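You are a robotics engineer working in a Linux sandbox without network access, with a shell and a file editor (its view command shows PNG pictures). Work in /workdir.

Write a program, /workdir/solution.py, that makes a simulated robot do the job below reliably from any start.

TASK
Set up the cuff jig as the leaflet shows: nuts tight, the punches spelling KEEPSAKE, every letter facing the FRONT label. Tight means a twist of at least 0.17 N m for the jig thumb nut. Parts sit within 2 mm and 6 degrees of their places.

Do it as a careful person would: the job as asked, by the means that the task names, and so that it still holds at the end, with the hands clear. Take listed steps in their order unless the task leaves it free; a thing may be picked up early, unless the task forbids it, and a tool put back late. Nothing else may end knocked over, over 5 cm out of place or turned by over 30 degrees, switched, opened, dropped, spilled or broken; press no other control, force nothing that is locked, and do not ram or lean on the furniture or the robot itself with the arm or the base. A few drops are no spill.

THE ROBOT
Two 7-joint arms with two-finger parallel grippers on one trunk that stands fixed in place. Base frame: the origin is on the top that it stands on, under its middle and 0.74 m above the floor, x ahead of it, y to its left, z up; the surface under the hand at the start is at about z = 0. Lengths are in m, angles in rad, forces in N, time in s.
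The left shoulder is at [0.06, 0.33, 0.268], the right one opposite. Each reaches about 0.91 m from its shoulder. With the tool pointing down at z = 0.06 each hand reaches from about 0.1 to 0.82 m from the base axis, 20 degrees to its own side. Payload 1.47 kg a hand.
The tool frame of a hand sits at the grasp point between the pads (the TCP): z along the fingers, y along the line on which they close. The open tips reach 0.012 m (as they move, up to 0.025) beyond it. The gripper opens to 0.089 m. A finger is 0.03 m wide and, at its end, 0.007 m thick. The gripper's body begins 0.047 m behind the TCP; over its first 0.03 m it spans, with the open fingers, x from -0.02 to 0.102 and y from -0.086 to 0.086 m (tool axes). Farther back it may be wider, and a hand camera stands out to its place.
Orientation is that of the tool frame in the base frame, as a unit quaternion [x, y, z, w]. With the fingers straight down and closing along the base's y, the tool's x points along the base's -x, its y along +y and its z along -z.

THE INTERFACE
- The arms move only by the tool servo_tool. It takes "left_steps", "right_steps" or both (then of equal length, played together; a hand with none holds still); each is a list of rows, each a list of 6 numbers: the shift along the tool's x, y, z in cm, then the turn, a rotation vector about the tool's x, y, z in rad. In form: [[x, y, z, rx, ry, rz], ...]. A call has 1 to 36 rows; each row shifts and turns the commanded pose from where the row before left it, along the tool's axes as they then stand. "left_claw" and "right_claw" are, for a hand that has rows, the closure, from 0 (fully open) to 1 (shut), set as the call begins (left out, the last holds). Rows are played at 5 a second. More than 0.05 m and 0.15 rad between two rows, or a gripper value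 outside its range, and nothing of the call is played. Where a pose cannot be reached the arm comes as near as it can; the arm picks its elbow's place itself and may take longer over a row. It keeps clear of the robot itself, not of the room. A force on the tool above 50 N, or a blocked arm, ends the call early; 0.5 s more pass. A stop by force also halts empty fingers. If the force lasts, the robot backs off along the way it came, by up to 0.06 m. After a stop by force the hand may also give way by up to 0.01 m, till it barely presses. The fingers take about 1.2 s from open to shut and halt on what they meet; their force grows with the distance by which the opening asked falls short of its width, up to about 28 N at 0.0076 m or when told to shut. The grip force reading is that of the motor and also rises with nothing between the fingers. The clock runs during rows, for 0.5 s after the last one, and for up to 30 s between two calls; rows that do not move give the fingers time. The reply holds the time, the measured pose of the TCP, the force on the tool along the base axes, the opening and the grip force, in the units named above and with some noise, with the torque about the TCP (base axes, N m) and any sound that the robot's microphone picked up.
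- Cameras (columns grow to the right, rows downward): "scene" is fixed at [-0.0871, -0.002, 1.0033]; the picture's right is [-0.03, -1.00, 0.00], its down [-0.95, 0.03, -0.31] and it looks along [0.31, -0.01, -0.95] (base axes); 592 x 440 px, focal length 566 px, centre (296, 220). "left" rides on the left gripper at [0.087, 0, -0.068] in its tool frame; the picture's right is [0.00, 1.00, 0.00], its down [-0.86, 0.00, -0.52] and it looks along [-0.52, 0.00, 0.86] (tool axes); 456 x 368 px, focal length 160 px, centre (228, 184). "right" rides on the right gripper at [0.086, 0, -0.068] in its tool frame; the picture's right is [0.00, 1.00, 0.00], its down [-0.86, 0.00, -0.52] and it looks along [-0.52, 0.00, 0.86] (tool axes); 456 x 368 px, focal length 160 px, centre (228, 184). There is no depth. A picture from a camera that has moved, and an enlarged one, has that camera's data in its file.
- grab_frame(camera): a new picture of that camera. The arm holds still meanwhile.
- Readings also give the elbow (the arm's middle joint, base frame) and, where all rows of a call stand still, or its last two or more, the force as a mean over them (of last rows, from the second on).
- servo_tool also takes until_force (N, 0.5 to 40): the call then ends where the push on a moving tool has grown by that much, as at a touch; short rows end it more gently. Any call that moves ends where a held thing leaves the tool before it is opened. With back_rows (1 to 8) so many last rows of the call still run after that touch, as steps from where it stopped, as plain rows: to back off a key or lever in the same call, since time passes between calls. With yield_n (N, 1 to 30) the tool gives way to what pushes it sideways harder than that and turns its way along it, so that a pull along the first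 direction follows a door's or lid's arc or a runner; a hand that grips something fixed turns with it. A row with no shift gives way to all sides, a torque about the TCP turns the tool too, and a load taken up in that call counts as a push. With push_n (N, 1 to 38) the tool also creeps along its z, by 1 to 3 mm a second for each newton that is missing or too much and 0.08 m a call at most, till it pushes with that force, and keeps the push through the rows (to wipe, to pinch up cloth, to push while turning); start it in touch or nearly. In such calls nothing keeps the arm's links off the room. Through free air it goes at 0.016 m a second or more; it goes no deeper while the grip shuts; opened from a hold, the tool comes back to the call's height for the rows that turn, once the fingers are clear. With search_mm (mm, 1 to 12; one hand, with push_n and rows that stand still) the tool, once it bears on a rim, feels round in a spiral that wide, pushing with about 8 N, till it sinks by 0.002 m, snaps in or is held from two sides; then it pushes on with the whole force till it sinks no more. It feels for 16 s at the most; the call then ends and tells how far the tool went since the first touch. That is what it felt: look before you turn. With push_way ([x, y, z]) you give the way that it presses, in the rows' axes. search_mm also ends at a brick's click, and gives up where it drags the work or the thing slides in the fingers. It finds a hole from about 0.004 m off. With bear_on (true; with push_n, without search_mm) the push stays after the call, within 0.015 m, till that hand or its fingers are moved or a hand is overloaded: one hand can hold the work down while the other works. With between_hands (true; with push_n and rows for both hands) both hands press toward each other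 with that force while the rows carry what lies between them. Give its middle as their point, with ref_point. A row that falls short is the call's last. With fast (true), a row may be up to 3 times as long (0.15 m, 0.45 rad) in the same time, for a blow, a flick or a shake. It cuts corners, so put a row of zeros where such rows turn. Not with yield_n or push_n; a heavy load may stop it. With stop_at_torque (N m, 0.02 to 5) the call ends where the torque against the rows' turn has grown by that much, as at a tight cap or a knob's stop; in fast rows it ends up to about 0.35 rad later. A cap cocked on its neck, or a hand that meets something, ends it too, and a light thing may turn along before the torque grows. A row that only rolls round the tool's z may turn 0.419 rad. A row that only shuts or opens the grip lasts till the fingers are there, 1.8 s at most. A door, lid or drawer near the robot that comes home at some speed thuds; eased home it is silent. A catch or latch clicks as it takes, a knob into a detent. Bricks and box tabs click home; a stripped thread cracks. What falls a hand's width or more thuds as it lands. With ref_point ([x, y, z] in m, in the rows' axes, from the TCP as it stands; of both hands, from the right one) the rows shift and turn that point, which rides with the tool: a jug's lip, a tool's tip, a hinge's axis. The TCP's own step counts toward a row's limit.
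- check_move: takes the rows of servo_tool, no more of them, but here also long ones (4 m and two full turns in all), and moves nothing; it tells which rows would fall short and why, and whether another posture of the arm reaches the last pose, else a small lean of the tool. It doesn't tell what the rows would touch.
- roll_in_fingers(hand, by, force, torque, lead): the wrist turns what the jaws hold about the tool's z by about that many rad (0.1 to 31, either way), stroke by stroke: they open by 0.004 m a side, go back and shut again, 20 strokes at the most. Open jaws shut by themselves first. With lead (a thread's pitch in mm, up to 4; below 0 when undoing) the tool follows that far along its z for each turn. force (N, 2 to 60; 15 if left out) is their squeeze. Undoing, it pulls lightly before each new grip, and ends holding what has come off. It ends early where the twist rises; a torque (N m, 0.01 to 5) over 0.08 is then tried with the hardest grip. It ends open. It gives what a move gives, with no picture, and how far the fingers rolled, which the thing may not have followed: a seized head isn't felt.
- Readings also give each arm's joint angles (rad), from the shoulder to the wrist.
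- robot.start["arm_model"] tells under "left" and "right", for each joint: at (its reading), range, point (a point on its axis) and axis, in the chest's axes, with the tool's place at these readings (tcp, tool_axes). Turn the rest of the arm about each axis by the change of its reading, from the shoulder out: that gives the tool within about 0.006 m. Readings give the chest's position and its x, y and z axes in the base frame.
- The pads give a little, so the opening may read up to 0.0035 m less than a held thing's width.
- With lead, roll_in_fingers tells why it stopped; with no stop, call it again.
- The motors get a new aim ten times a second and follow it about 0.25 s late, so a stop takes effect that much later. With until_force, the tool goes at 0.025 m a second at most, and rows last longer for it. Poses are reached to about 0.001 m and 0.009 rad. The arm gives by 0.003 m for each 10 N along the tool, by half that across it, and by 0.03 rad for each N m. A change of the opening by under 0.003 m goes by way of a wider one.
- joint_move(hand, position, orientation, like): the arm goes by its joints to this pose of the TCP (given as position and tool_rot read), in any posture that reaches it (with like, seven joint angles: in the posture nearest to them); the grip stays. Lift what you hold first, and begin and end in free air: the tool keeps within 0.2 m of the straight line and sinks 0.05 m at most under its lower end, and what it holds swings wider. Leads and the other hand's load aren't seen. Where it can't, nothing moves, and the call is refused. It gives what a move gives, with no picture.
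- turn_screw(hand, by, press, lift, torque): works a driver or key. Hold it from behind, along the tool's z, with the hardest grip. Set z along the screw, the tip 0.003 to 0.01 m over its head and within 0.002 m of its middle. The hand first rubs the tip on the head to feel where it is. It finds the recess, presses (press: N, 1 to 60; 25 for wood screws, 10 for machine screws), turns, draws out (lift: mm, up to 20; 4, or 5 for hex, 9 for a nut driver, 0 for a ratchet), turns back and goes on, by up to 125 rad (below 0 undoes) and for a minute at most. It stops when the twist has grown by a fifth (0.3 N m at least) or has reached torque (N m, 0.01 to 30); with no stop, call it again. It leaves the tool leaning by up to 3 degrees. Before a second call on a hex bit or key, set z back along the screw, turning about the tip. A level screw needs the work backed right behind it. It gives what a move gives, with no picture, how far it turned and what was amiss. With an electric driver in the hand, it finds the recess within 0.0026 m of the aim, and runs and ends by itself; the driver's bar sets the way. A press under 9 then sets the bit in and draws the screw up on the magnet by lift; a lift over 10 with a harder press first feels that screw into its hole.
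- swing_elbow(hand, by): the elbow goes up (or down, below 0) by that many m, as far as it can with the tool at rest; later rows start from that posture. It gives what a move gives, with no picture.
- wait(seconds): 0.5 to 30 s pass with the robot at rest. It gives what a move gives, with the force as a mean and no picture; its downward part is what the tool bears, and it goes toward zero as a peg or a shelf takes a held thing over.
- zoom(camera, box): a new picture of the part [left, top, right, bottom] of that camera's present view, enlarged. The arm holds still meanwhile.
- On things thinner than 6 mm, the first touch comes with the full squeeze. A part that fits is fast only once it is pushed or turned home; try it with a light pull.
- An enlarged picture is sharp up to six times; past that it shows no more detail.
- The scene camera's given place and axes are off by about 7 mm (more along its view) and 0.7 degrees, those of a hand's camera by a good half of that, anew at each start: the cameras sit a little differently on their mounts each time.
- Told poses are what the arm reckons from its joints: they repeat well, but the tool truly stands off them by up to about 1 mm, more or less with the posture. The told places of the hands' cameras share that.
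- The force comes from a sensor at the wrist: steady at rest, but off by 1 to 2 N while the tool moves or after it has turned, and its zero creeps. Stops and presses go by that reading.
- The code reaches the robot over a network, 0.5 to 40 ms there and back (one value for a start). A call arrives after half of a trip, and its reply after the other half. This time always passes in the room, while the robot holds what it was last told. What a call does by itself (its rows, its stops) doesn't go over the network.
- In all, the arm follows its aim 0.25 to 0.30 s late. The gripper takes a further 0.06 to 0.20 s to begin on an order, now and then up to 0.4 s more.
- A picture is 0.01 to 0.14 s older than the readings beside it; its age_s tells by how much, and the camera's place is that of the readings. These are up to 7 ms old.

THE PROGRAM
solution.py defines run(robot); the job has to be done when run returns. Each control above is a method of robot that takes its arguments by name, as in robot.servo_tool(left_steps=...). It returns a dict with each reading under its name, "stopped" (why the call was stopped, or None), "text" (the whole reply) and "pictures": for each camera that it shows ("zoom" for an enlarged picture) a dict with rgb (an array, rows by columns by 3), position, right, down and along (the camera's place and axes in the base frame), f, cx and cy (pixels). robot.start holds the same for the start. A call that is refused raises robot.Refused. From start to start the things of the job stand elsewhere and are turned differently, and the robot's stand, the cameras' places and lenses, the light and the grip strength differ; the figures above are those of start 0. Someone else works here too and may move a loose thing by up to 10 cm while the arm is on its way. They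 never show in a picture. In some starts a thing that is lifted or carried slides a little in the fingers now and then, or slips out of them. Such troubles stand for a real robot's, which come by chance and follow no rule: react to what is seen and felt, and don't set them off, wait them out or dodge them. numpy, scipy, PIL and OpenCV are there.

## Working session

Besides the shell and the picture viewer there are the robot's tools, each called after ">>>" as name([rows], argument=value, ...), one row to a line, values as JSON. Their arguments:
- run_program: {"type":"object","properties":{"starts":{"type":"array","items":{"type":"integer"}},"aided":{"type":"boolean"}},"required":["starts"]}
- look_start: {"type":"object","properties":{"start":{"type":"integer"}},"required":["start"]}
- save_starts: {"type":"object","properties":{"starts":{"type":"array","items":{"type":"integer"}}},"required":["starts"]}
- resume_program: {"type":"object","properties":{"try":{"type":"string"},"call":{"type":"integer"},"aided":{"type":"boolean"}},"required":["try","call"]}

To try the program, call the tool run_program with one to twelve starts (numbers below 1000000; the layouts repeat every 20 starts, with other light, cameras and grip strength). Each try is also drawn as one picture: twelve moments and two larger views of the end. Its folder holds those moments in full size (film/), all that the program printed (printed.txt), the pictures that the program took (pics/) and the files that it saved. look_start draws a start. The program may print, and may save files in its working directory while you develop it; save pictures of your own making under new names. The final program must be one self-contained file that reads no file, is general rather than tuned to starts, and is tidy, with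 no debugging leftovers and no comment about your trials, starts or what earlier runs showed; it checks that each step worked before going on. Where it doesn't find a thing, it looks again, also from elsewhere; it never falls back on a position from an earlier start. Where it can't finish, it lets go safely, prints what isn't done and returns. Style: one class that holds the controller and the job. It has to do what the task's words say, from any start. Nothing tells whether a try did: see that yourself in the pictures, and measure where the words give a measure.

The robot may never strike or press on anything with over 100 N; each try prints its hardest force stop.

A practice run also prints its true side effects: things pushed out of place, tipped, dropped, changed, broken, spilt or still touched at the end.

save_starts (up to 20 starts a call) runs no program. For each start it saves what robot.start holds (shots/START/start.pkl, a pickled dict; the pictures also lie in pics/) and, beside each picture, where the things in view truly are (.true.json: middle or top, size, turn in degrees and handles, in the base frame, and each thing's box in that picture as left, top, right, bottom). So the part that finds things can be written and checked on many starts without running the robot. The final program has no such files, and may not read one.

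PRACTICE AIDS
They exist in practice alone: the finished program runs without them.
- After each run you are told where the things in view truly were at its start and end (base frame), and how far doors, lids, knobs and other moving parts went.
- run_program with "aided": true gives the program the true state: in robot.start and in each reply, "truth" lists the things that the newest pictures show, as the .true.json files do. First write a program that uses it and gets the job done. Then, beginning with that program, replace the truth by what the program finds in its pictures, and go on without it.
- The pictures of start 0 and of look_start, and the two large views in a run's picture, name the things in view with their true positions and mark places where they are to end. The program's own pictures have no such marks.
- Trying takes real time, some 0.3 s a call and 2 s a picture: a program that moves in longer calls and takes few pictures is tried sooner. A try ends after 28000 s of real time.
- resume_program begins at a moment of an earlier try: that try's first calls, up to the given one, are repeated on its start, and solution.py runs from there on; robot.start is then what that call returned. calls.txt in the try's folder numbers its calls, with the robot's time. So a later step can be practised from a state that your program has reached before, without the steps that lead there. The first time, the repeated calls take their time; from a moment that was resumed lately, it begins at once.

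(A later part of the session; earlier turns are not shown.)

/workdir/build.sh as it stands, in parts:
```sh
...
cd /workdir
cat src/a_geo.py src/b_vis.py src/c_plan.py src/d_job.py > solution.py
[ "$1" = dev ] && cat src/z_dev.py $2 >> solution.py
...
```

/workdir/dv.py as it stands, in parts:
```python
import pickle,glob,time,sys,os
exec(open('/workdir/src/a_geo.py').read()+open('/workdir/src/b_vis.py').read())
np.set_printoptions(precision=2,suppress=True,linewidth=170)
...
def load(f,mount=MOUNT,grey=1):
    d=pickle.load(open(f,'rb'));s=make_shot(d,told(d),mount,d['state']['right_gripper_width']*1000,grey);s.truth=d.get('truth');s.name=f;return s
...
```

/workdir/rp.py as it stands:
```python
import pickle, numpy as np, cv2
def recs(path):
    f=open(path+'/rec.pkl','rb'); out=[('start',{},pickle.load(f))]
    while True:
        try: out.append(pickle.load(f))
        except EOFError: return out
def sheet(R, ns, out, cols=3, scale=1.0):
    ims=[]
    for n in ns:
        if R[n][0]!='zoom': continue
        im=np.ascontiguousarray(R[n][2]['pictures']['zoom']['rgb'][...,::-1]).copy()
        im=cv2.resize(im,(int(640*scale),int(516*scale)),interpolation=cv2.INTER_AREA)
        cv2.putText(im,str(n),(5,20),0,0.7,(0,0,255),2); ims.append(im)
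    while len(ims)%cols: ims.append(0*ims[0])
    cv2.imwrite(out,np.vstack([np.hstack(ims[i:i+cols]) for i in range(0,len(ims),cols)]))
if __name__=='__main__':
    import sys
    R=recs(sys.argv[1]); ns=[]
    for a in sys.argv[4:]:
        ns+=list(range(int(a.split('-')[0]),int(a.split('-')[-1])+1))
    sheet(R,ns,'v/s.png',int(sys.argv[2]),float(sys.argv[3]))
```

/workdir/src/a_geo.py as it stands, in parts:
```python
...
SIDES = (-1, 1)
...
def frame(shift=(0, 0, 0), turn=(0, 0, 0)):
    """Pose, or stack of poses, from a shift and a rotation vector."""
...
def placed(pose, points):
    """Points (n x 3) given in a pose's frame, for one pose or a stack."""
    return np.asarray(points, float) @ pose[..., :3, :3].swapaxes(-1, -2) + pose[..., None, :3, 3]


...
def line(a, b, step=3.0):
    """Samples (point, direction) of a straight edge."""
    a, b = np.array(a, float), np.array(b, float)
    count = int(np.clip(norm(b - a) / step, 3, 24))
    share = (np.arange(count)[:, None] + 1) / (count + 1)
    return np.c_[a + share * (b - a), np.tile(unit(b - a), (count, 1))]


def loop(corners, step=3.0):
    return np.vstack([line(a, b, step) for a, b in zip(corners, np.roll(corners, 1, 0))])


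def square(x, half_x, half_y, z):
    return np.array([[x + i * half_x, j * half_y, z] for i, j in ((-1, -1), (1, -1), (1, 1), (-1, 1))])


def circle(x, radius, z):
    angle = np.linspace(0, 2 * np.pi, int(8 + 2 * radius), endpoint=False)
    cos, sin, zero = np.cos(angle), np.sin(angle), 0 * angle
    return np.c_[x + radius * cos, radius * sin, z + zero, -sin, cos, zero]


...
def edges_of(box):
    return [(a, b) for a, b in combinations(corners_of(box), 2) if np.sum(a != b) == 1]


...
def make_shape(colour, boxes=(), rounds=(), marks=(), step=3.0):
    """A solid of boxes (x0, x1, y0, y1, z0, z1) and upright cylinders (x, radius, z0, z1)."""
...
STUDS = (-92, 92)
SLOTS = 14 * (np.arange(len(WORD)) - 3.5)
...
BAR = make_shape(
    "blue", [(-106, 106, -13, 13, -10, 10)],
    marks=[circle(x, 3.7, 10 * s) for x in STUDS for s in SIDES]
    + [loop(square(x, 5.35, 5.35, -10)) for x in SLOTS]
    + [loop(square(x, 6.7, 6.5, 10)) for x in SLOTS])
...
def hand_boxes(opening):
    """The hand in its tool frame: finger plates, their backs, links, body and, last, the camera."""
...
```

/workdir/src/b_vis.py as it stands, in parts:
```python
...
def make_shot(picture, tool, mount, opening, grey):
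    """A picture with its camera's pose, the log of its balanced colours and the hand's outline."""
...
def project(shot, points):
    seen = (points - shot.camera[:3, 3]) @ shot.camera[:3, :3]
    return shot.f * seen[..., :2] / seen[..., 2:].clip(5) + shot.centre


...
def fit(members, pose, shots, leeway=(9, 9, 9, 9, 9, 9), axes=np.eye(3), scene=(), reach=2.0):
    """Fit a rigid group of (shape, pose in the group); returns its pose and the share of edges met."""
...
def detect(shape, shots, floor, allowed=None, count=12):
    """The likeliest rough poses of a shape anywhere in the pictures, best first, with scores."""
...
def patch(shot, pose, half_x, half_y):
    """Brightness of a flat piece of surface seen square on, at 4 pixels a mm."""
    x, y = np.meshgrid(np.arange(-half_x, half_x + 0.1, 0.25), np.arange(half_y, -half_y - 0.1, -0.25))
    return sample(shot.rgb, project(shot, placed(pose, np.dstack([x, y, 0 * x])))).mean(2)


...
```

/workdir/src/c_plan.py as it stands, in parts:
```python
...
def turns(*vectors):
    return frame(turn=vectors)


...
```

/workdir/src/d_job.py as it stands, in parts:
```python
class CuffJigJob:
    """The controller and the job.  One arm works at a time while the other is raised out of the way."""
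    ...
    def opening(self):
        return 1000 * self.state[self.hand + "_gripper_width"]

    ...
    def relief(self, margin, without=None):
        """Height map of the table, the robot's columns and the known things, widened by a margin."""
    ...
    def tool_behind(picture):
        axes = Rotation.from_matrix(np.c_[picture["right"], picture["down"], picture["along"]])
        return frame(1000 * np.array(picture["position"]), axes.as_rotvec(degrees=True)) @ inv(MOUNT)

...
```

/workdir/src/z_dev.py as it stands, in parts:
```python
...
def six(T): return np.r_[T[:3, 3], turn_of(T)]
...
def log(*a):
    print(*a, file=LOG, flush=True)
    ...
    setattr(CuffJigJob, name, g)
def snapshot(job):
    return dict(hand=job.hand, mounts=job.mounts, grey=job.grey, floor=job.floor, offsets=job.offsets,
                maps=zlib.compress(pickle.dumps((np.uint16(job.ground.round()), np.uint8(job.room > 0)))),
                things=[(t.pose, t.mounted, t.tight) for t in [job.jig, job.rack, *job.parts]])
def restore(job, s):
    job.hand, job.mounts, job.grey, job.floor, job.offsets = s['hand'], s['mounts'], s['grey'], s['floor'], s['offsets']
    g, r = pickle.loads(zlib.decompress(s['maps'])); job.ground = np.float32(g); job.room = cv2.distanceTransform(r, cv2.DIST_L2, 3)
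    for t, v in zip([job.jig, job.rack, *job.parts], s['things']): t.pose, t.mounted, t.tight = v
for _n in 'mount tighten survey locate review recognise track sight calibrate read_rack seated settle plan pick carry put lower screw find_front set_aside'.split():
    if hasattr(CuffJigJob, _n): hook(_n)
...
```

View /workdir/v/s.png

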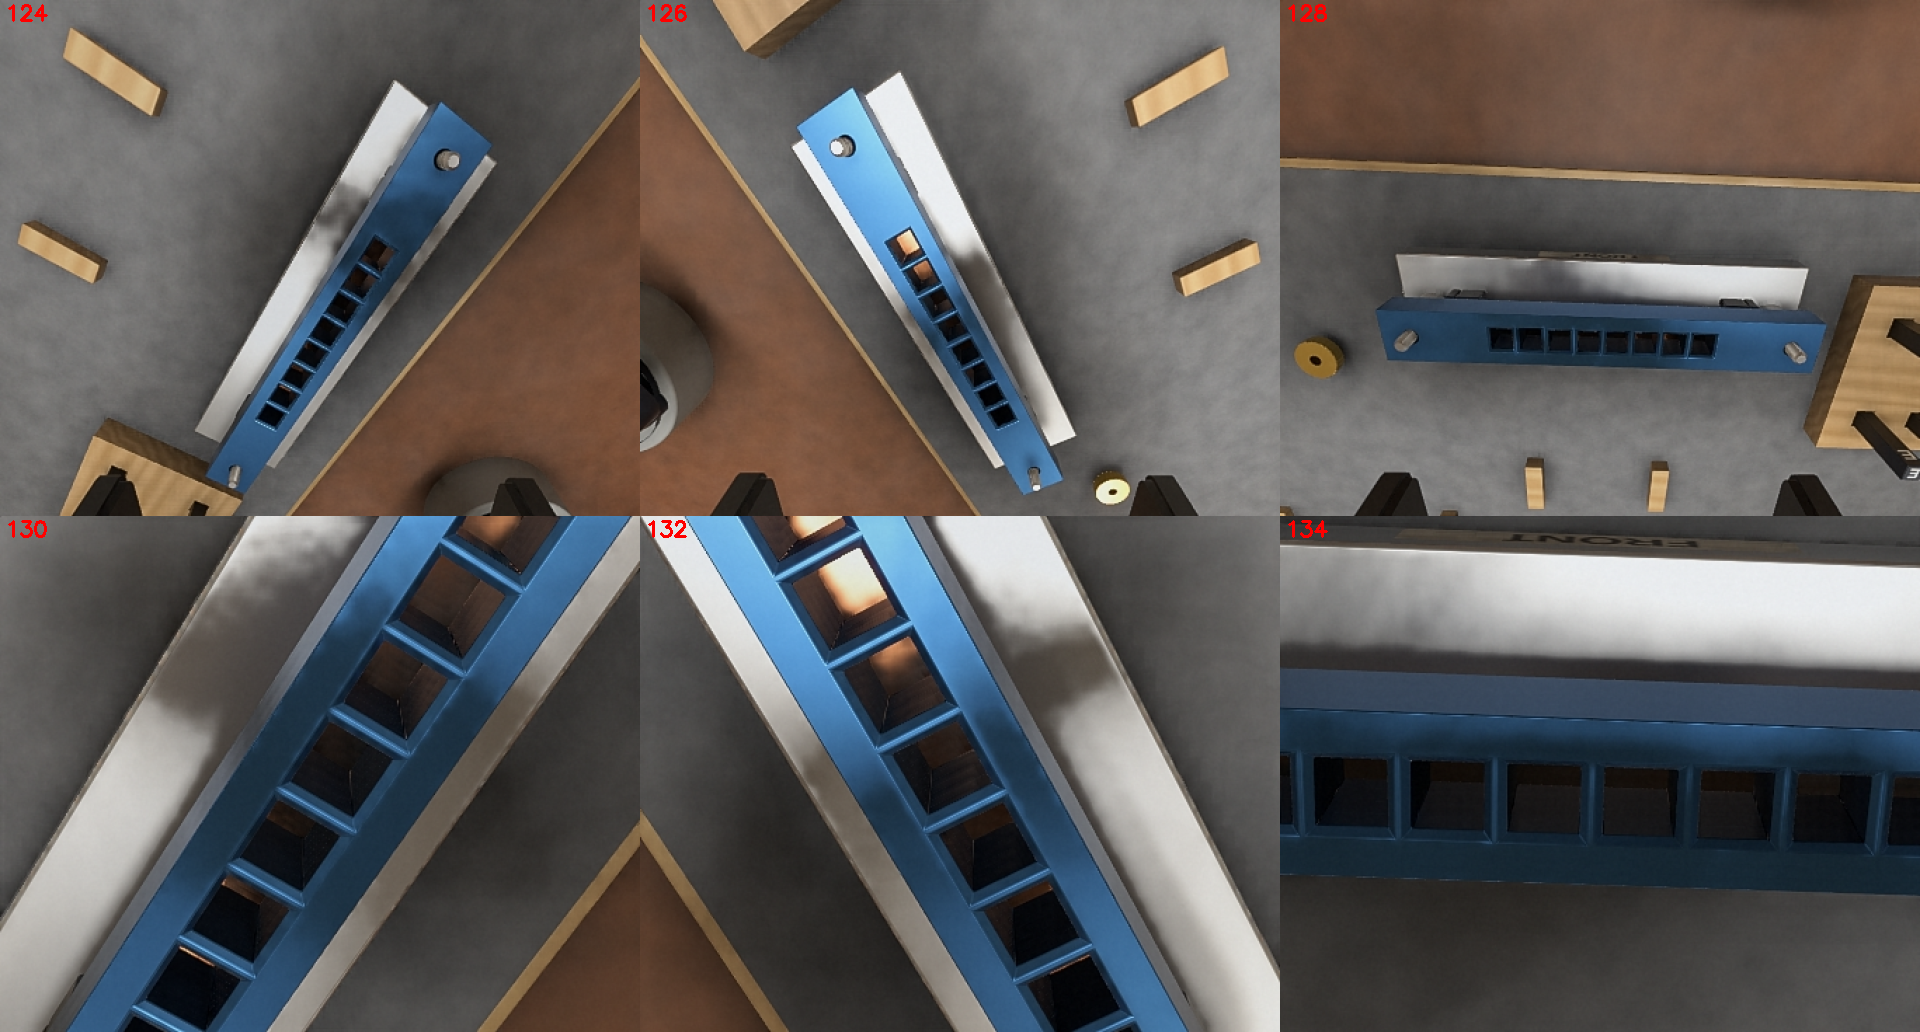

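```bash
cd /workdir && grep -n "guide bar" runs/007_start3/log.txt | head; ls runs/006_start3/*.pkl | xargs -n1 basename | tr '\n' ' '; grep -v '^     \.' runs/008_start1/log.txt | grep -E "recognise guide|locate guide|put guide|lower|carry" | cut -c1-170 | tail -32
```

```text
a_bar_0.pkl a_bar_1.pkl a_bar_2.pkl a_blank_0.pkl a_blank_1.pkl a_blank_2.pkl a_nut_0.pkl a_nut_1.pkl a_nut_2.pkl b_blank_0.pkl b_blank_1.pkl b_blank_2.pkl b_mid_0.pkl b_mid_1.pkl b_mid_2.pkl b_nut_0.pkl b_nut_1.pkl b_nut_2.pkl b_rack_0.pkl b_rack_1.pkl b_rack_2.pkl cal0.pkl cal180.pkl cal270.pkl cal90.pkl over.pkl over2.pkl overfull.pkl rack.pkl    lower [200.6 -69.8  70.9 127.  127.2  -0.5] -> 0.33208053786184166   cpu 0.0
   put guide bar -> True   cpu 1.8
>> locate guide bar call 296
   recognise guide bar -> [ 200.7  -69.9   51.9  127.4 -127.     0.2] [0.72, 0.78, 0.4, 0.47, 0.61, 0.71, 0.72, 0.55, 0.48] ERR [ 0.7  0.1 -0.1] tilt 0/179.9 cpu 1.1
   carry guide bar -> True   cpu 0.0
   lower [ 318.2 -292.2   88.6 -140.6   58.1   58.5] -> 0.3539172889648228   cpu 0.0
   put guide bar -> True   cpu 0.9
>> locate guide bar call 327
   recognise guide bar -> [ 308.3 -282.2  114.4  101.   -41.6  101. ] [0.19, 0.43, 0.46, 0.21, 0.29, 0.7, 0.74, 0.18, 0.18] ERR [ 0.3 -0.2  0.4] tilt 90/90.0 cpu 1.1
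   carry guide bar -> True   cpu 0.0
   lower [ 200.5  -44.7   66.2 -100.7 -100.7  -41.9] -> 0.02997269956190962   cpu 0.0
   put guide bar -> True   cpu 0.8
>> locate guide bar call 365
   recognise guide bar -> [ 200.6  -69.6   51.9  127.1 -127.4    0. ] [0.72, 0.79, 0.72, 0.8, 0.62, 0.73, 0.73, 0.53, 0.46] ERR [ 0.6  0.4 -0.1] tilt 0/180.0 cpu 0.9
   carry guide bar -> True   cpu 0.1
   lower [ 348.    55.4   88.7 -100.9  100.8   41.7] -> 0.23229397720029965   cpu 0.0
   put guide bar -> True   cpu 0.8
>> locate guide bar call 399
   recognise guide bar -> [348.6  69.4 114.3  69.6 -69.1  69.6] [0.69, 0.75, 0.23, 0.33] ERR [ 0.6 -0.6  0.3] tilt 90/90.0 cpu 0.3
   carry guide bar -> True   cpu 0.0
   put guide bar -> False   cpu 0.8
>> locate guide bar call 425
   recognise guide bar -> [200.6 -70.5  51.5 127.  127.4  -0.2] [0.72, 0.74, 0.74, 0.73, 0.73, 0.26, 0.72, 0.52, 0.6] ERR [ 0.6 -0.5 -0.5] tilt 0/179.8 cpu 1.3
   carry guide bar -> True   cpu 0.1
   lower [ 318.  -220.    88.3 -140.3   58.2   59. ] -> 0.20162541526717348   cpu 0.0
   put guide bar -> True   cpu 0.9
>> locate guide bar call 460
   recognise guide bar -> [ 308.6 -210.5  114.6   35.1   85.   -35.1] [0.35, 0.35, 0.49, 0.4, 0.43, 0.64, 0.73, 0.29, 0.31] ERR [ 0.6 -0.5  0.6] tilt 90/90.0 cpu 1.4
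   carry guide bar -> True   cpu 0.0
   put guide bar -> False   cpu 0.5
>> locate guide bar call 490
   recognise guide bar -> [200.3 -70.3  58.7   2.9  -2.9  90.1] [0.72, 0.72, 0.71, 0.73, 0.51, 0.24, 0.71, 0.6, 0.52] ERR [ 0.3 -0.3 -0.3] tilt 4/3.7 cpu 1.5grep: runs/007_start3/log.txt: No such file or directory
```

```bash
cd /workdir && sed -n '/locate guide bar call 296/,/locate guide bar call 365/p' runs/008_start1/log.txt | cut -c1-150 | grep -v zoom | tail -42; python3 rp.py runs/008_start1 4 0.75 328-360
```

```text
     . 328 servo r t 502.8 [ 317.6 -292.1  280.2  135.   -44.9    0. ] w 88.7 F [0.0, 0.1, 0.3]  
     . 329 joint r t 505.2 [ 307.  -282.2  279.8   71.3    0.2   -0.1] w 88.7 F [0.0, 0.2, -0.2]  
     . 331 joint r t 508.3 [ 307.4 -281.7  262.4 -169.    -0.     0.2] w 88.7 F [0.1, -0.1, -0.3]  
     . 333 joint r t 511.4 [ 307.8 -281.5  262.2  -48.9   -0.     0.3] w 88.7 F [-0.3, 0.2, 0.1]  
     . 335 servo r t 512.7 [ 307.6 -281.5  272.9  -49.    -0.     0.3] w 88.7 F [0.1, 0.2, -0.4]  
     . 336 joint r t 518.3 [ 308.  -280.5  272.8   71.2   14.9   -0.1] w 88.7 F [0.1, 0.4, 0.0]  
     . 338 joint r t 521.7 [ 307.7 -280.5  267.5 -168.6   15.2    0.1] w 88.7 F [0.4, 0.2, 0.4]  
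     . 340 joint r t 525.1 [ 307.6 -280.4  267.1  -49.    15.1    0.1] w 88.7 F [0.1, -0.1, 0.0]  
   recognise guide bar -> [ 308.3 -282.2  114.4  101.   -41.6  101. ] [0.19, 0.43, 0.46, 0.21, 0.29, 0.7, 0.74, 0.18, 0.18] ERR [ 0.3 -0.2  0.4] tilt 
   seated guide bar -> False  [ 211.9  108.1   62.2 -100.6  -42.  -100.6] cpu 0.0
   plan guide bar -> ('grasp', array([ -26.,    0.,   14.,   -0., -135.,   -0.]), 'jig', array([ 0.,  0., 44.,  0.,  0.,  0.]))   cpu 0.1
     . 342 servo r t 527.1 [ 307.1 -280.3  290.7  -49.1   14.9    0.2] w 88.7 F [0.1, 0.3, -0.3]  
     . 343 joint r t 531.0 [ 317.9 -292.   289.8  135.5  -45.    -0.2] w 88.7 F [-0.1, -0.1, 0.4]  
     . 344 servo r t 533.3 [ 318.4 -292.   121.1  135.1  -45.1    0.5] w 34.7 F [0.2, -0.5, 0.4]  
     . 345 servo r t 534.1 [ 318.3 -292.1  121.3  135.   -45.     0.5] w 34.7 F [0.0, -0.5, 0.3]  
   track guide bar -> [ 308.6 -282.4  114.4  101.   -41.5  101.1] [0.89] ERR [ 0.6 -0.4  0.4] tilt 90/90.0 cpu 0.0
     . 348 servo r t 534.9 [ 318.7 -292.4  111.8  135.5  -45.2   -0.2] w 34.7 F [-0.5, -0.5, 0.8]  
   settle -> None  [ 0.1 -0.1 -0.6  0.3  0.   0. ] cpu 0.0
     . 349 servo r t 536.7 [ 317.9 -292.6   88.3  135.1  -44.9   -0. ] w 34.7 F [0.3, -0.1, -0.3]  
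     . 350 servo r t 538.0 [ 318.  -292.5   88.3  135.2  -44.9   -0.1] w 25.8 F [0.5, 0.4, 0.1]  
   pick guide bar -> True   cpu 0.1
     . 351 servo r t 538.9 [ 318.  -292.    96.4  135.2  -44.8   -0.1] w 25.8 F [0.5, 0.2, -2.7]  
     . 352 servo r t 545.4 [200.6 -44.4 112.8 -90.4  44.9  -0.3] w 25.8 F [0.7, 0.8, -3.3]  
   carry guide bar -> True   cpu 0.0
   track jig -> [200.5 -70.5   8.1  -0.   -0.  -90.1] [0.44] ERR [ 0.5 -0.5 -0.4] tilt 0/0.0 cpu 0.1
   sight guide bar -> [ 200.5  -44.5   66.2 -100.9 -100.7  -41.9]  slid [-0.  -0.  -0.   0.  -0.1 -0. ] ERR [0.5 0.6 0.8] tilt 0/0.3 cpu 0.4
     . 355 servo r t 546.7 [200.4 -44.7 103.3 -89.9  44.9   0.4] w 25.8 F [0.5, 0.6, -2.7]  
   settle -> None  [-0.1 -0.2  0.1 -0.2 -0.3 -0.1] cpu 0.0
   track jig -> [200.5 -70.5   8.1  -0.   -0.  -90. ] [0.48] ERR [ 0.5 -0.5 -0.4] tilt 0/0.0 cpu 0.1
   sight guide bar -> [ 200.5  -44.7   66.2 -100.7 -100.7  -41.9]  slid [ 0.1  0.   0.1 -0.  -0.1  0. ] ERR [ 0.4 -0.6  0.4] tilt 0/0.4 cpu 0.4
     . 358 servo r t 547.8 [200.3 -44.6 102.8 -89.6  45.    0.2] w 25.8 F [0.1, 0.5, -3.1]  
     . 359 servo r t 548.8 [201.  -45.1 103.8 -90.3  45.7  -0.3] w 25.8 F [1.0, 0.0, -3.5]  
     . 360 servo r t 549.5 [200.  -44.4 103.6 -89.7  45.2   0.2] w 25.8 F [0.3, 0.7, -3.5]  
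     . 361 servo r t 550.2 [201.  -44.5 102.6 -90.   45.2   0.1] w 25.8 F [0.4, 0.3, -3.3]  
   settle -> None  [ 0.5  0.2 -0.6 -0.  -0.1 -0. ] cpu 0.0
     . 362 servo r t 553.6 [200.3 -44.1  66.2 -89.9  45.2   0.2] w 25.8 F [0.5, -0.8, -1.8] T [0.24, 0.06, 0.09] q [0.698, -0.291, 0.318, 2.99, 2.115,
   lower [ 200.5  -44.7   66.2 -100.7 -100.7  -41.9] -> 0.02997269956190962   cpu 0.0
   put guide bar -> True   cpu 0.8
     . 363 servo r t 554.8 [200.5 -44.   66.2 -89.9  45.2   0.2] w 34.3 F [0.1, 0.5, 0.0]  
     . 364 servo r t 555.9 [200.7 -44.4 101.2 -89.9  45.2   0.2] w 34.3 F [-0.1, 0.1, -0.1]  
     . 365 servo r t 557.5 [200.7 -44.4 101.  -89.9  45.2   0.2] w 88.7 F [-0.2, 0.2, -0.2]  
>> locate guide bar call 365
```

View /workdir/v/s.png

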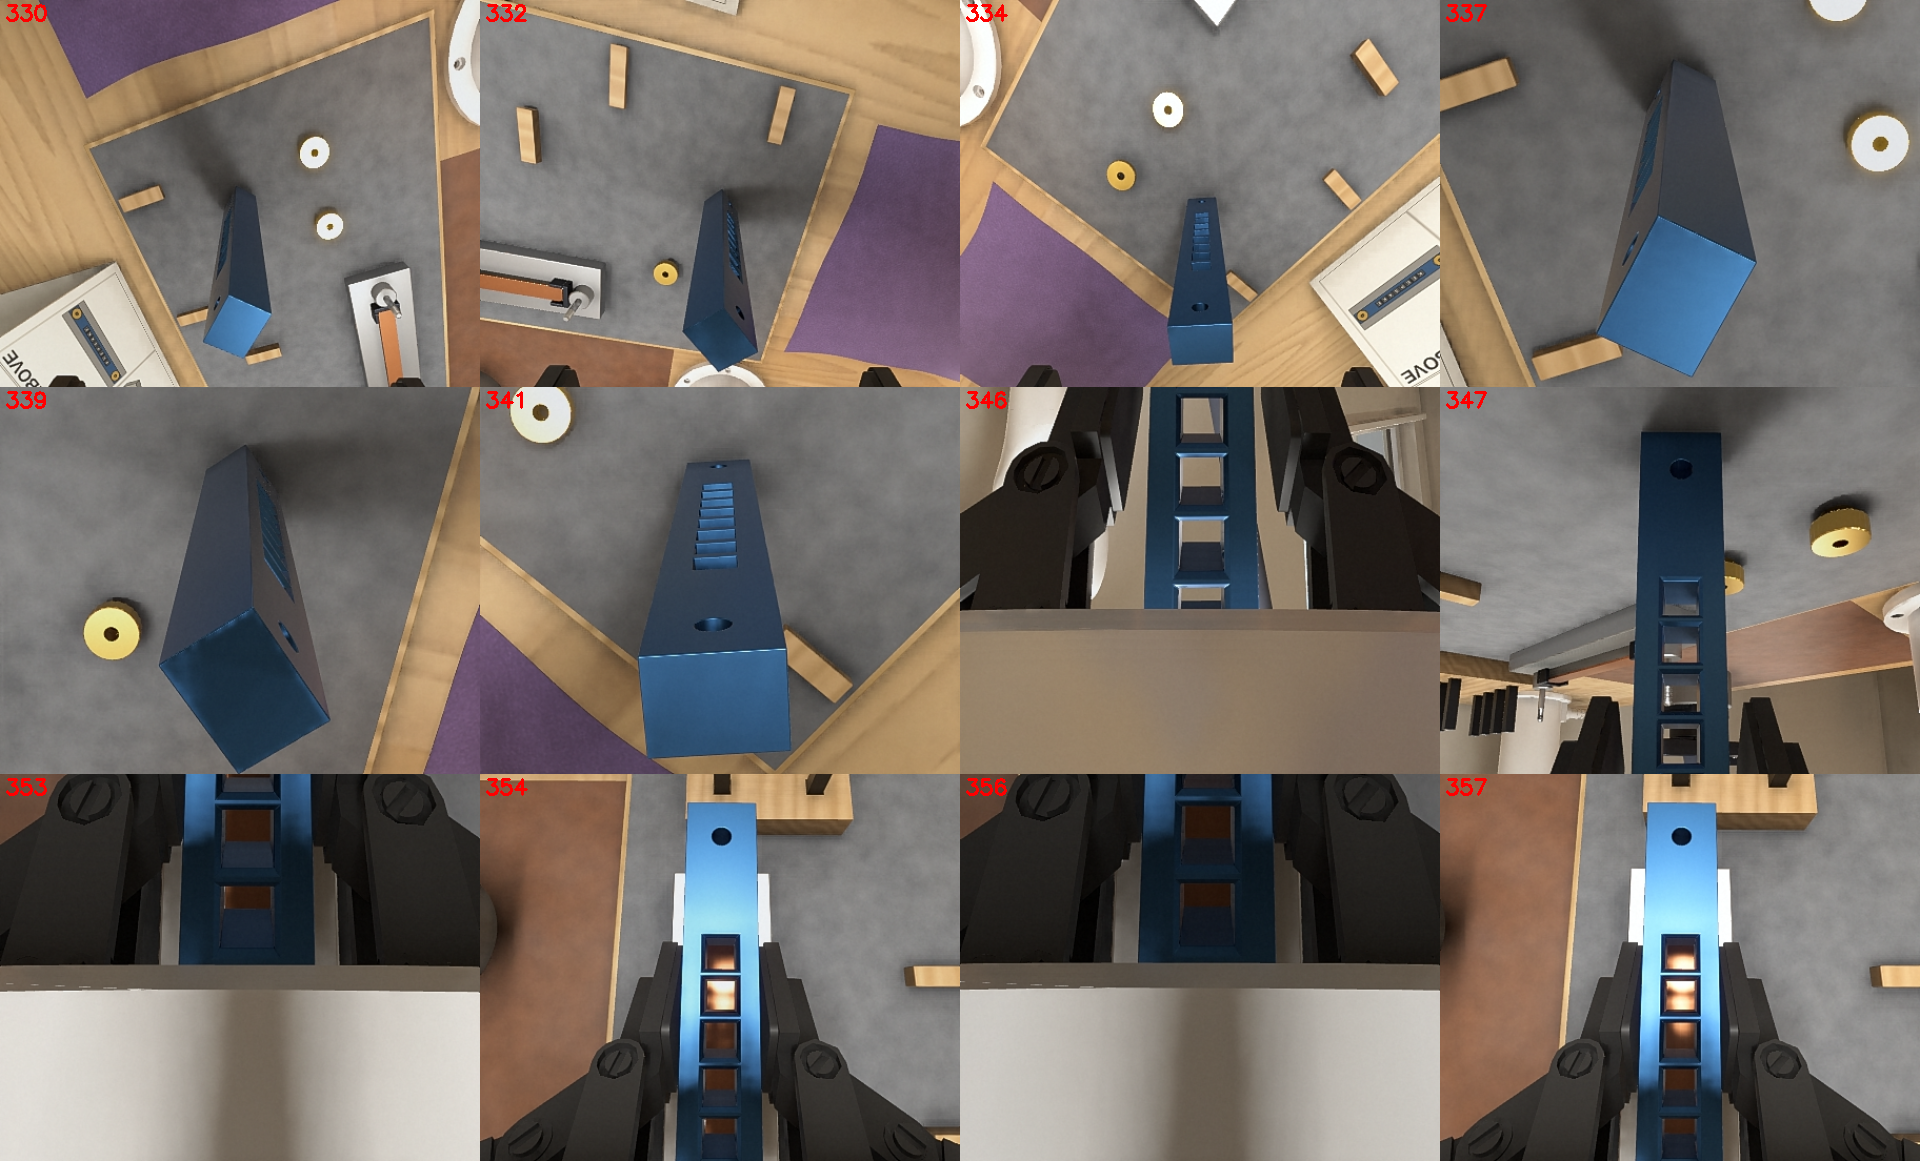

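```bash
cd /workdir && ls runs/007_start3; grep -E "guide bar" runs/007_start3/printed.txt | cut -c1-200; cat > t_bar.py <<'EOF'
exec(open('dv.py').read())
cal=pickle.load(open('cal.pkl','rb'))
print(type(cal), list(cal.items())[0])
EOF
python3 t_bar.py; cat t_det.py | head -40
```

```text
calls.txt
film
film.png
left.pkl
left.png
n.pkl
n.png
pics
printed.txt
solution.py
<class 'dict'> (3, (array([[ -0.  ,  -0.86,  -0.52,  84.79],
       [  1.  ,   0.  ,  -0.01,   0.11],
       [  0.01,  -0.52,   0.86, -64.96],
       [  0.  ,   0.  ,   0.  ,   1.  ]]), array([[   0.  ,    1.  ,    0.  ,  200.25],
       [  -1.  ,    0.  ,   -0.  , -119.57],
       [  -0.  ,   -0.  ,    1.  ,    7.95],
       [   0.  ,    0.  ,    0.  ,    1.  ]])))
from dv import *
cal=pickle.load(open('cal.pkl','rb'))
def greyof(st):
    M,J=cal[st];s=load(f'runs/006_start{st}/over.pkl',M)
    c=np.median(s.rgb[cell(s,project(s,placed(J,loop(square(0,125,50,0))[:,:3])))],0);return c/c.mean()
def shots(st,n): g=greyof(st);return [load(f,cal[st][0],g) for f in sorted(glob.glob(f'runs/006_start{st}/{n}.pkl'))]
if __name__=='__main__':
  ims=[]
  for sh,key,nm in((BLANK,'blank','copper cuff blank'),(BAR,'bar','blue guide bar'),(NUT,'nut','jig thumb nut')):
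    if key not in sys.argv:continue
    for st in(3,10,12,17,28):
        for n in('over','a_'+key+'_?','over2','b_'+key+'_?'):
            S=shots(st,n)
            if not S or (st in(3,17) and n[:2]!='a_' and n!='over'):continue
            t=time.time();P,sc=detect(sh,S,8);t=time.time()-t
            tr=[x for x in S[0].truth if x['name']==nm]
            if not len(P):print(st,n,'none');continue
            T,q=fit([(sh,np.eye(4))],P[0],S) if len(S)>1 else (P[0],0)
            x=min(tr,key=lambda x:norm(np.array(x['centre'])*1000-T[:3,3]))
            far=[round(float(c),2) for p,c in zip(P,sc) if min(norm(np.array(x['centre'])*1000-p[:3,3]) for x in tr)>25]
            print(key,st,n,'err',T[:3,3]-np.array(x['centre'])*1000,'tilt',x['tilt'],round(np.degrees(np.arccos(T[2,2])),1),sc[:3],far[:1],'q',round(q,2),round(t,1))
            if len(S)>1:ims+=[draw(S[1],[(sh,T)]),colour_map(S[1],sh.colour)]
  sheet('v/a.png',ims[:16])
```

```bash
cd /workdir && cat > off.py <<'EOF'
import pickle,glob,time,sys,os,zlib,re
exec(''.join(open('/workdir/src/'+f).read() for f in ('a_geo.py','b_vis.py','c_plan.py','d_job.py')))
exec(''.join(open('/workdir/dv.py').readlines()[2:]))
from rp import recs
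_z=open('/workdir/src/z_dev.py').read()
exec(_z[_z.index('def snapshot'):_z.index('for _n in')])
class Run:
    def __init__(s,path):
        s.path=path; s.R=recs(path); s.job=CuffJigJob(Record(start=s.R[0][2]))
        s.snaps=sorted(int(re.findall(r'snap_(\d+)',f)[0]) for f in glob.glob(path+'/snap_*.pkl'))
        if s.snaps: s.at(s.snaps[-1])
    def at(s,n):
        k=max([m for m in s.snaps if m<=n] or s.snaps[:1]); restore(s.job,pickle.load(open(f'{s.path}/snap_{k}.pkl','rb')))
        s.job.state=s.state(n); return s.job
    def state(s,n):
        while s.R[n][0]=='zoom' or isinstance(s.R[n][2],str): n-=1
        return s.R[n][2]
    def shot(s,n):
        name,kw,out=s.R[n]; j=s.job; h=kw['camera']; p=out['pictures']['zoom']
        t=make_shot(p,frame(j.offsets[h])@j.tool_behind(p),j.mounts[h],1000*s.state(n)[h+'_gripper_width'],j.grey); t.truth=out.get('truth'); t.n=n; return t
    def shots(s,a,b): return [s.shot(n) for n in range(a,b+1) if s.R[n][0]=='zoom']
def P(*v): return frame(v[:3],v[3:])
EOF
cat > t_bar.py <<'EOF'
from off import *
cal=pickle.load(open('cal.pkl','rb'))
BOX=make_shape('blue',[(-106, 106, -13, 13, -10, 10)],marks=[circle(x, 3.7, 10 * s) for x in STUDS for s in SIDES])
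sets=[]
r=Run('runs/008_start1'); sets+=[(r.shots(124,134),P(200.9,-69.7,51.9,0,0,-90)),(r.shots(34,46),P(390.3,-250.5,26.3,0,0,-90))]
r=Run('runs/008_start0'); sets+=[(r.shots(34,43),P(314.6,-355.8,18.5,0,0,-71.4))]
r=Run('runs/008_start10'); sets+=[(r.shots(102,113),P(359.6,-370,21.9,-101.7,124,-29.5)@turns([180,0,0])[0])]
S=[load(f,cal[3][0]) for f in sorted(glob.glob('runs/006_start3/a_bar_?.pkl'))]
T=detect(BAR,S,8)[0][0]; T=T@frame(turn=[180*(T[2,2]<0),0,0]); sets.append((S,T))
rows=[]
for S,T in sets:
    T,q=fit([(BOX,np.eye(4))],T,S)
    for sub in (S[:3],S[3:]):
        if not sub: continue
        out=[]
        for h in (5.2,5.35,5.5,6.4,6.6,6.8):
            SQ=make_shape('blue',marks=[loop(square(x,h,h,10)) for x in SLOTS])
            res=[fit([(SQ,np.eye(4))],T@frame([0,0,z]),sub,(.05,.05,3,.01,.01,.01),T[:3,:3],reach=.6) for z in (0,-1,-2)]
            U,q2=max(res,key=lambda r:r[1]); out.append((h,round((inv(T)@U)[2,3],2),round(q2,2)))
        print(six(T),round(q,2),np.array(out).tolist())
    ims=[cv2.resize(np.log(patch(s,T@frame([0,0,10]),20,14)+12),(320,224)) for s in S]
    ims=[(i-i.min())/np.ptp(i) for i in ims]; rows+=ims+[0*ims[0]]*(6-len(ims))
sheet('v/a.png',rows,6)
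EOF
python3 t_bar.py
```

```text
[200.93 -69.8   52.08   0.15  -0.11 -90.07] 0.87 [[5.2, -0.54, 0.42], [5.35, -0.96, 0.56], [5.5, -0.92, 0.68], [6.4, -2.08, 0.53], [6.6, 1.07, 0.46], [6.8, 1.88, 0.53]]
[200.93 -69.8   52.08   0.15  -0.11 -90.07] 0.87 [[5.2, -0.48, 0.97], [5.35, -0.47, 0.97], [5.5, -0.69, 0.97], [6.4, 0.47, 0.96], [6.6, 0.15, 0.94], [6.8, 0.28, 0.93]]
[ 390.54 -250.42   26.13    0.17   -0.26  -90.06] 0.85 [[5.2, 0.1, 0.26], [5.35, -0.6, 0.28], [5.5, -1.0, 0.44], [6.4, -0.48, 0.71], [6.6, 0.35, 0.49], [6.8, 1.22, 0.54]]
[ 390.54 -250.42   26.13    0.17   -0.26  -90.06] 0.85 [[5.2, -0.21, 0.89], [5.35, -0.34, 0.9], [5.5, -1.04, 0.89], [6.4, 0.43, 0.95], [6.6, 0.62, 1.0], [6.8, 1.17, 0.96]]
[ 314.64 -355.92   18.37   -0.12   -0.13  -71.36] 0.88 [[5.2, -0.46, 0.36], [5.35, -0.97, 0.54], [5.5, -1.09, 0.72], [6.4, 0.27, 0.54], [6.6, 0.97, 0.45], [6.8, 1.5, 0.49]]
[ 314.64 -355.92   18.37   -0.12   -0.13  -71.36] 0.88 [[5.2, -0.68, 0.92], [5.35, -0.66, 0.92], [5.5, -1.2, 0.87], [6.4, 0.14, 1.0], [6.6, -0.23, 1.0], [6.8, 0.86, 1.0]]
[ 359.53 -369.94   22.15   19.61  -23.82  -99.21] 0.82 [[5.2, -0.66, 0.64], [5.35, -0.68, 0.76], [5.5, -0.73, 0.81], [6.4, 1.04, 0.5], [6.6, 1.24, 0.47], [6.8, 2.89, 0.58]]
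[ 359.53 -369.94   22.15   19.61  -23.82  -99.21] 0.82 [[5.2, -0.76, 0.95], [5.35, -0.9, 0.89], [5.5, -0.91, 0.9], [6.4, -0.15, 0.83], [6.6, 0.43, 0.95], [6.8, 0.33, 0.85]]
[ 438.75 -332.18    9.89   -0.83   -1.58   91.23] 0.84 [[5.2, 0.37, 0.98], [5.35, 0.63, 0.86], [5.5, 0.6, 0.67], [6.4, -3.08, 0.26], [6.6, -3.69, 0.27], [6.8, -4.03, 0.3]]
```

View /workdir/v/a.png

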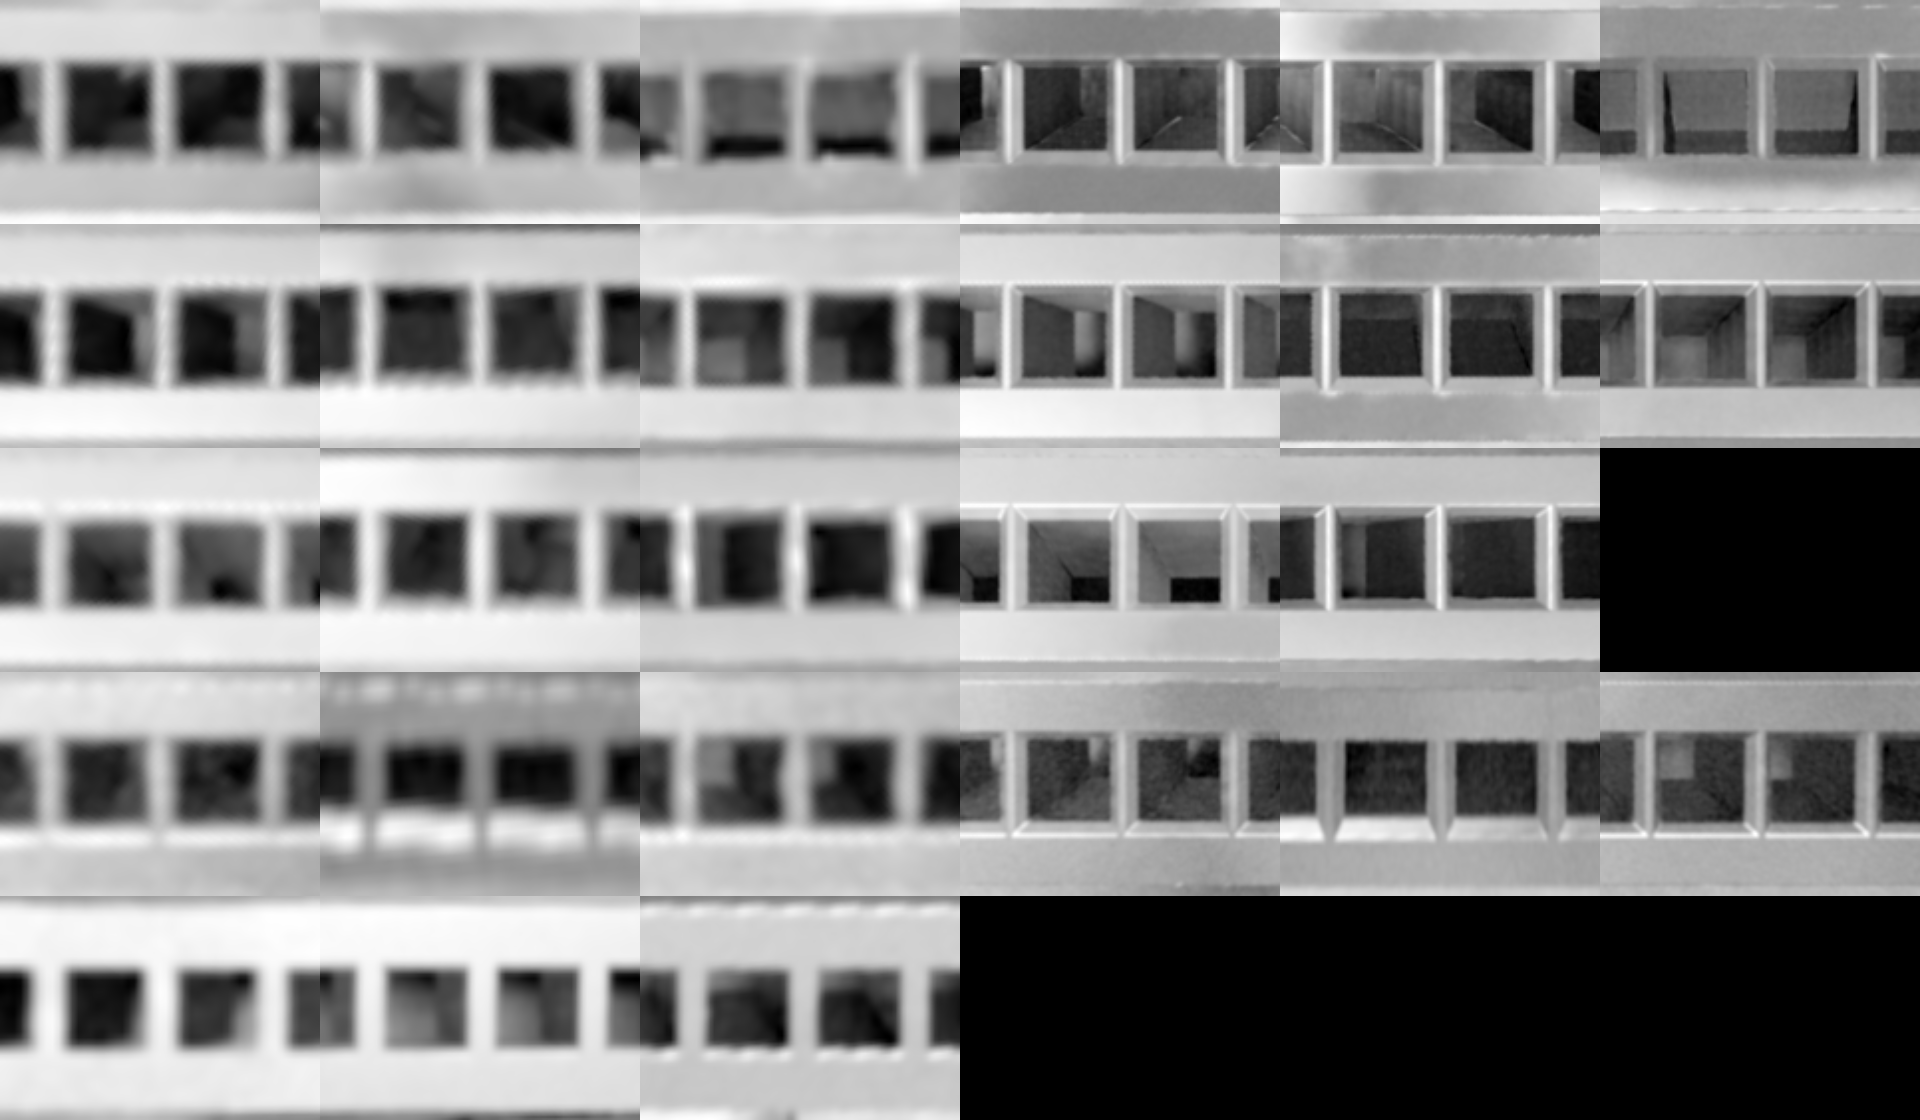

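```bash
cd /workdir && cat > t1.py <<'EOF'
from off import *
r=Run('runs/008_start1'); last=None
for n,(name,kw,out) in enumerate(r.R):
    if isinstance(out,str): print(n,name,out); continue
    for t in out.get('truth') or []:
        if 'leaf' in t['name']:
            if t['centre']!=last: print(n,name,t)
            last=t['centre']
ims=[]
for st in (0,1,10):
    r=Run(f'runs/008_start{st}'); j=r.at(0)
    h=j.relief(0); im=np.dstack([np.sqrt(h/280)*255,np.sqrt(h/280)*255,(j.room>0)*120+0*h]).clip(0,255)[::-1,::-1]
    ims+=[cv2.resize(np.uint8(im),(800,500)),cv2.resize(r.R[0][2]['pictures']['scene']['rgb'],(800,500))]
    print([(n,o) for n,(a,b,o) in enumerate(r.R) if isinstance(o,str)])
sheet('v/a.png',ims,2)
EOF
python3 t1.py
```

```text
0 start {'name': 'cuff jig leaflet', 'centre': [0.539, -0.059, 0.133], 'size': [0.42, 0.193, 0.265], 'yaw': -89.0, 'tilt': 0, 'foot_top_z': [0.0, 0.265]}
173 servo_tool {'name': 'cuff jig leaflet', 'centre': [0.547, -0.059, 0.133], 'size': [0.42, 0.193, 0.265], 'yaw': -91.0, 'tilt': 0, 'foot_top_z': [0.0, 0.265]}
174 servo_tool {'name': 'cuff jig leaflet', 'centre': [0.548, -0.059, 0.133], 'size': [0.42, 0.193, 0.265], 'yaw': -92.0, 'tilt': 0, 'foot_top_z': [0.0, 0.265]}
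[]
[]
[]
```

View /workdir/v/a.png

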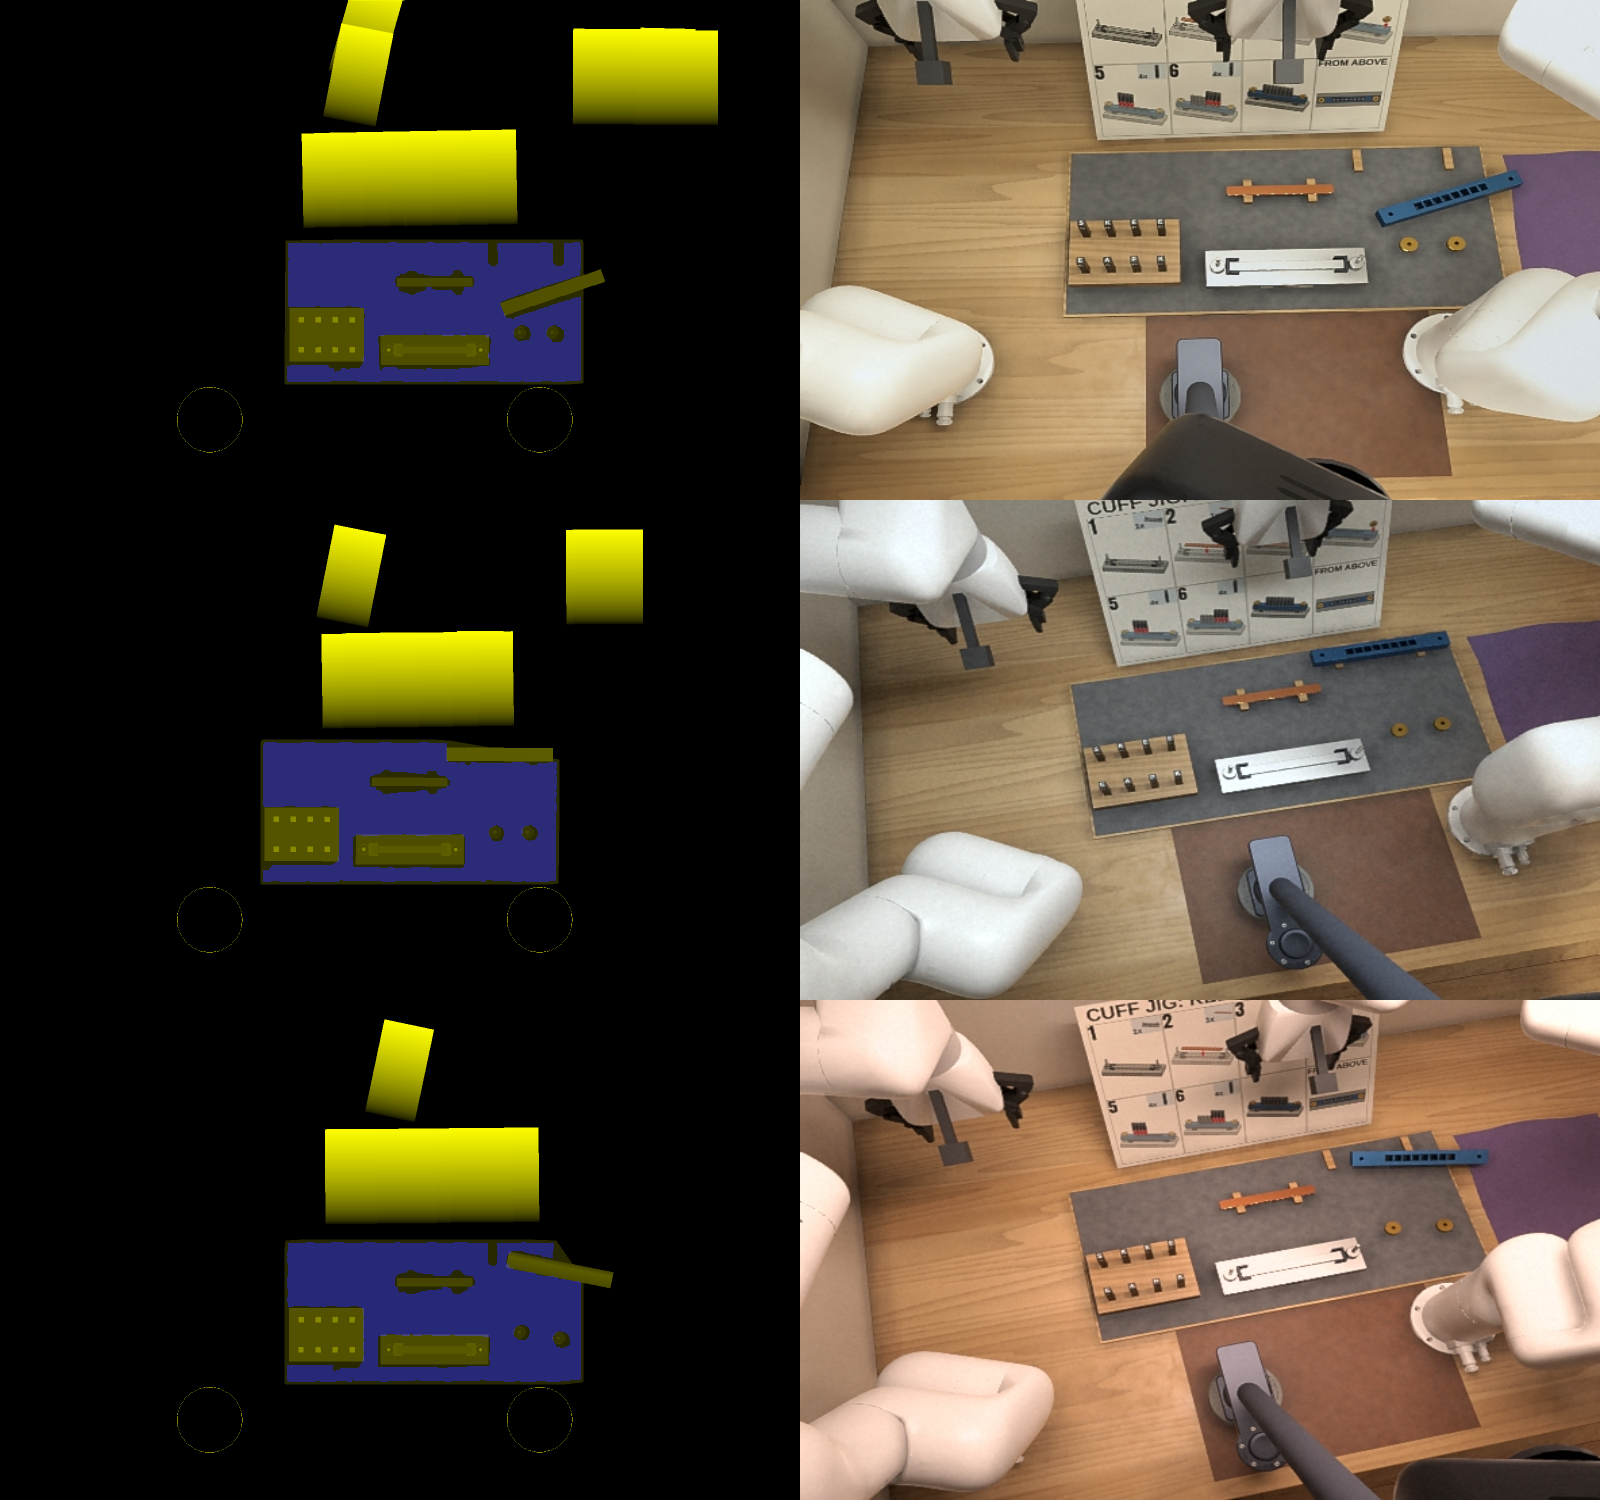

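```bash
cd /workdir && cat > t1.py <<'EOF'
from off import *
r=Run('runs/008_start1')
ims=[]
for n in (73,74,83,84,102,103):
    s=r.shot(n); im=cv2.resize(np.uint8((s.rgb/255).clip(0,1)**.5*255),None,fx=1.4,fy=1.4)
    for b in hand_boxes(s.opening)[[0,2,4]]:
        for a,c in edges_of(b):
            p=project(s,placed(s.tool,[a,c]))*1.4
            cv2.line(im,tuple(np.int32(p[0])),tuple(np.int32(p[1])),(0,255,0),1)
    ims.append(im)
print(im.shape)
sheet('v/a.png',ims,3)
EOF
python3 t1.py
```

```text
(515, 638, 3)
```

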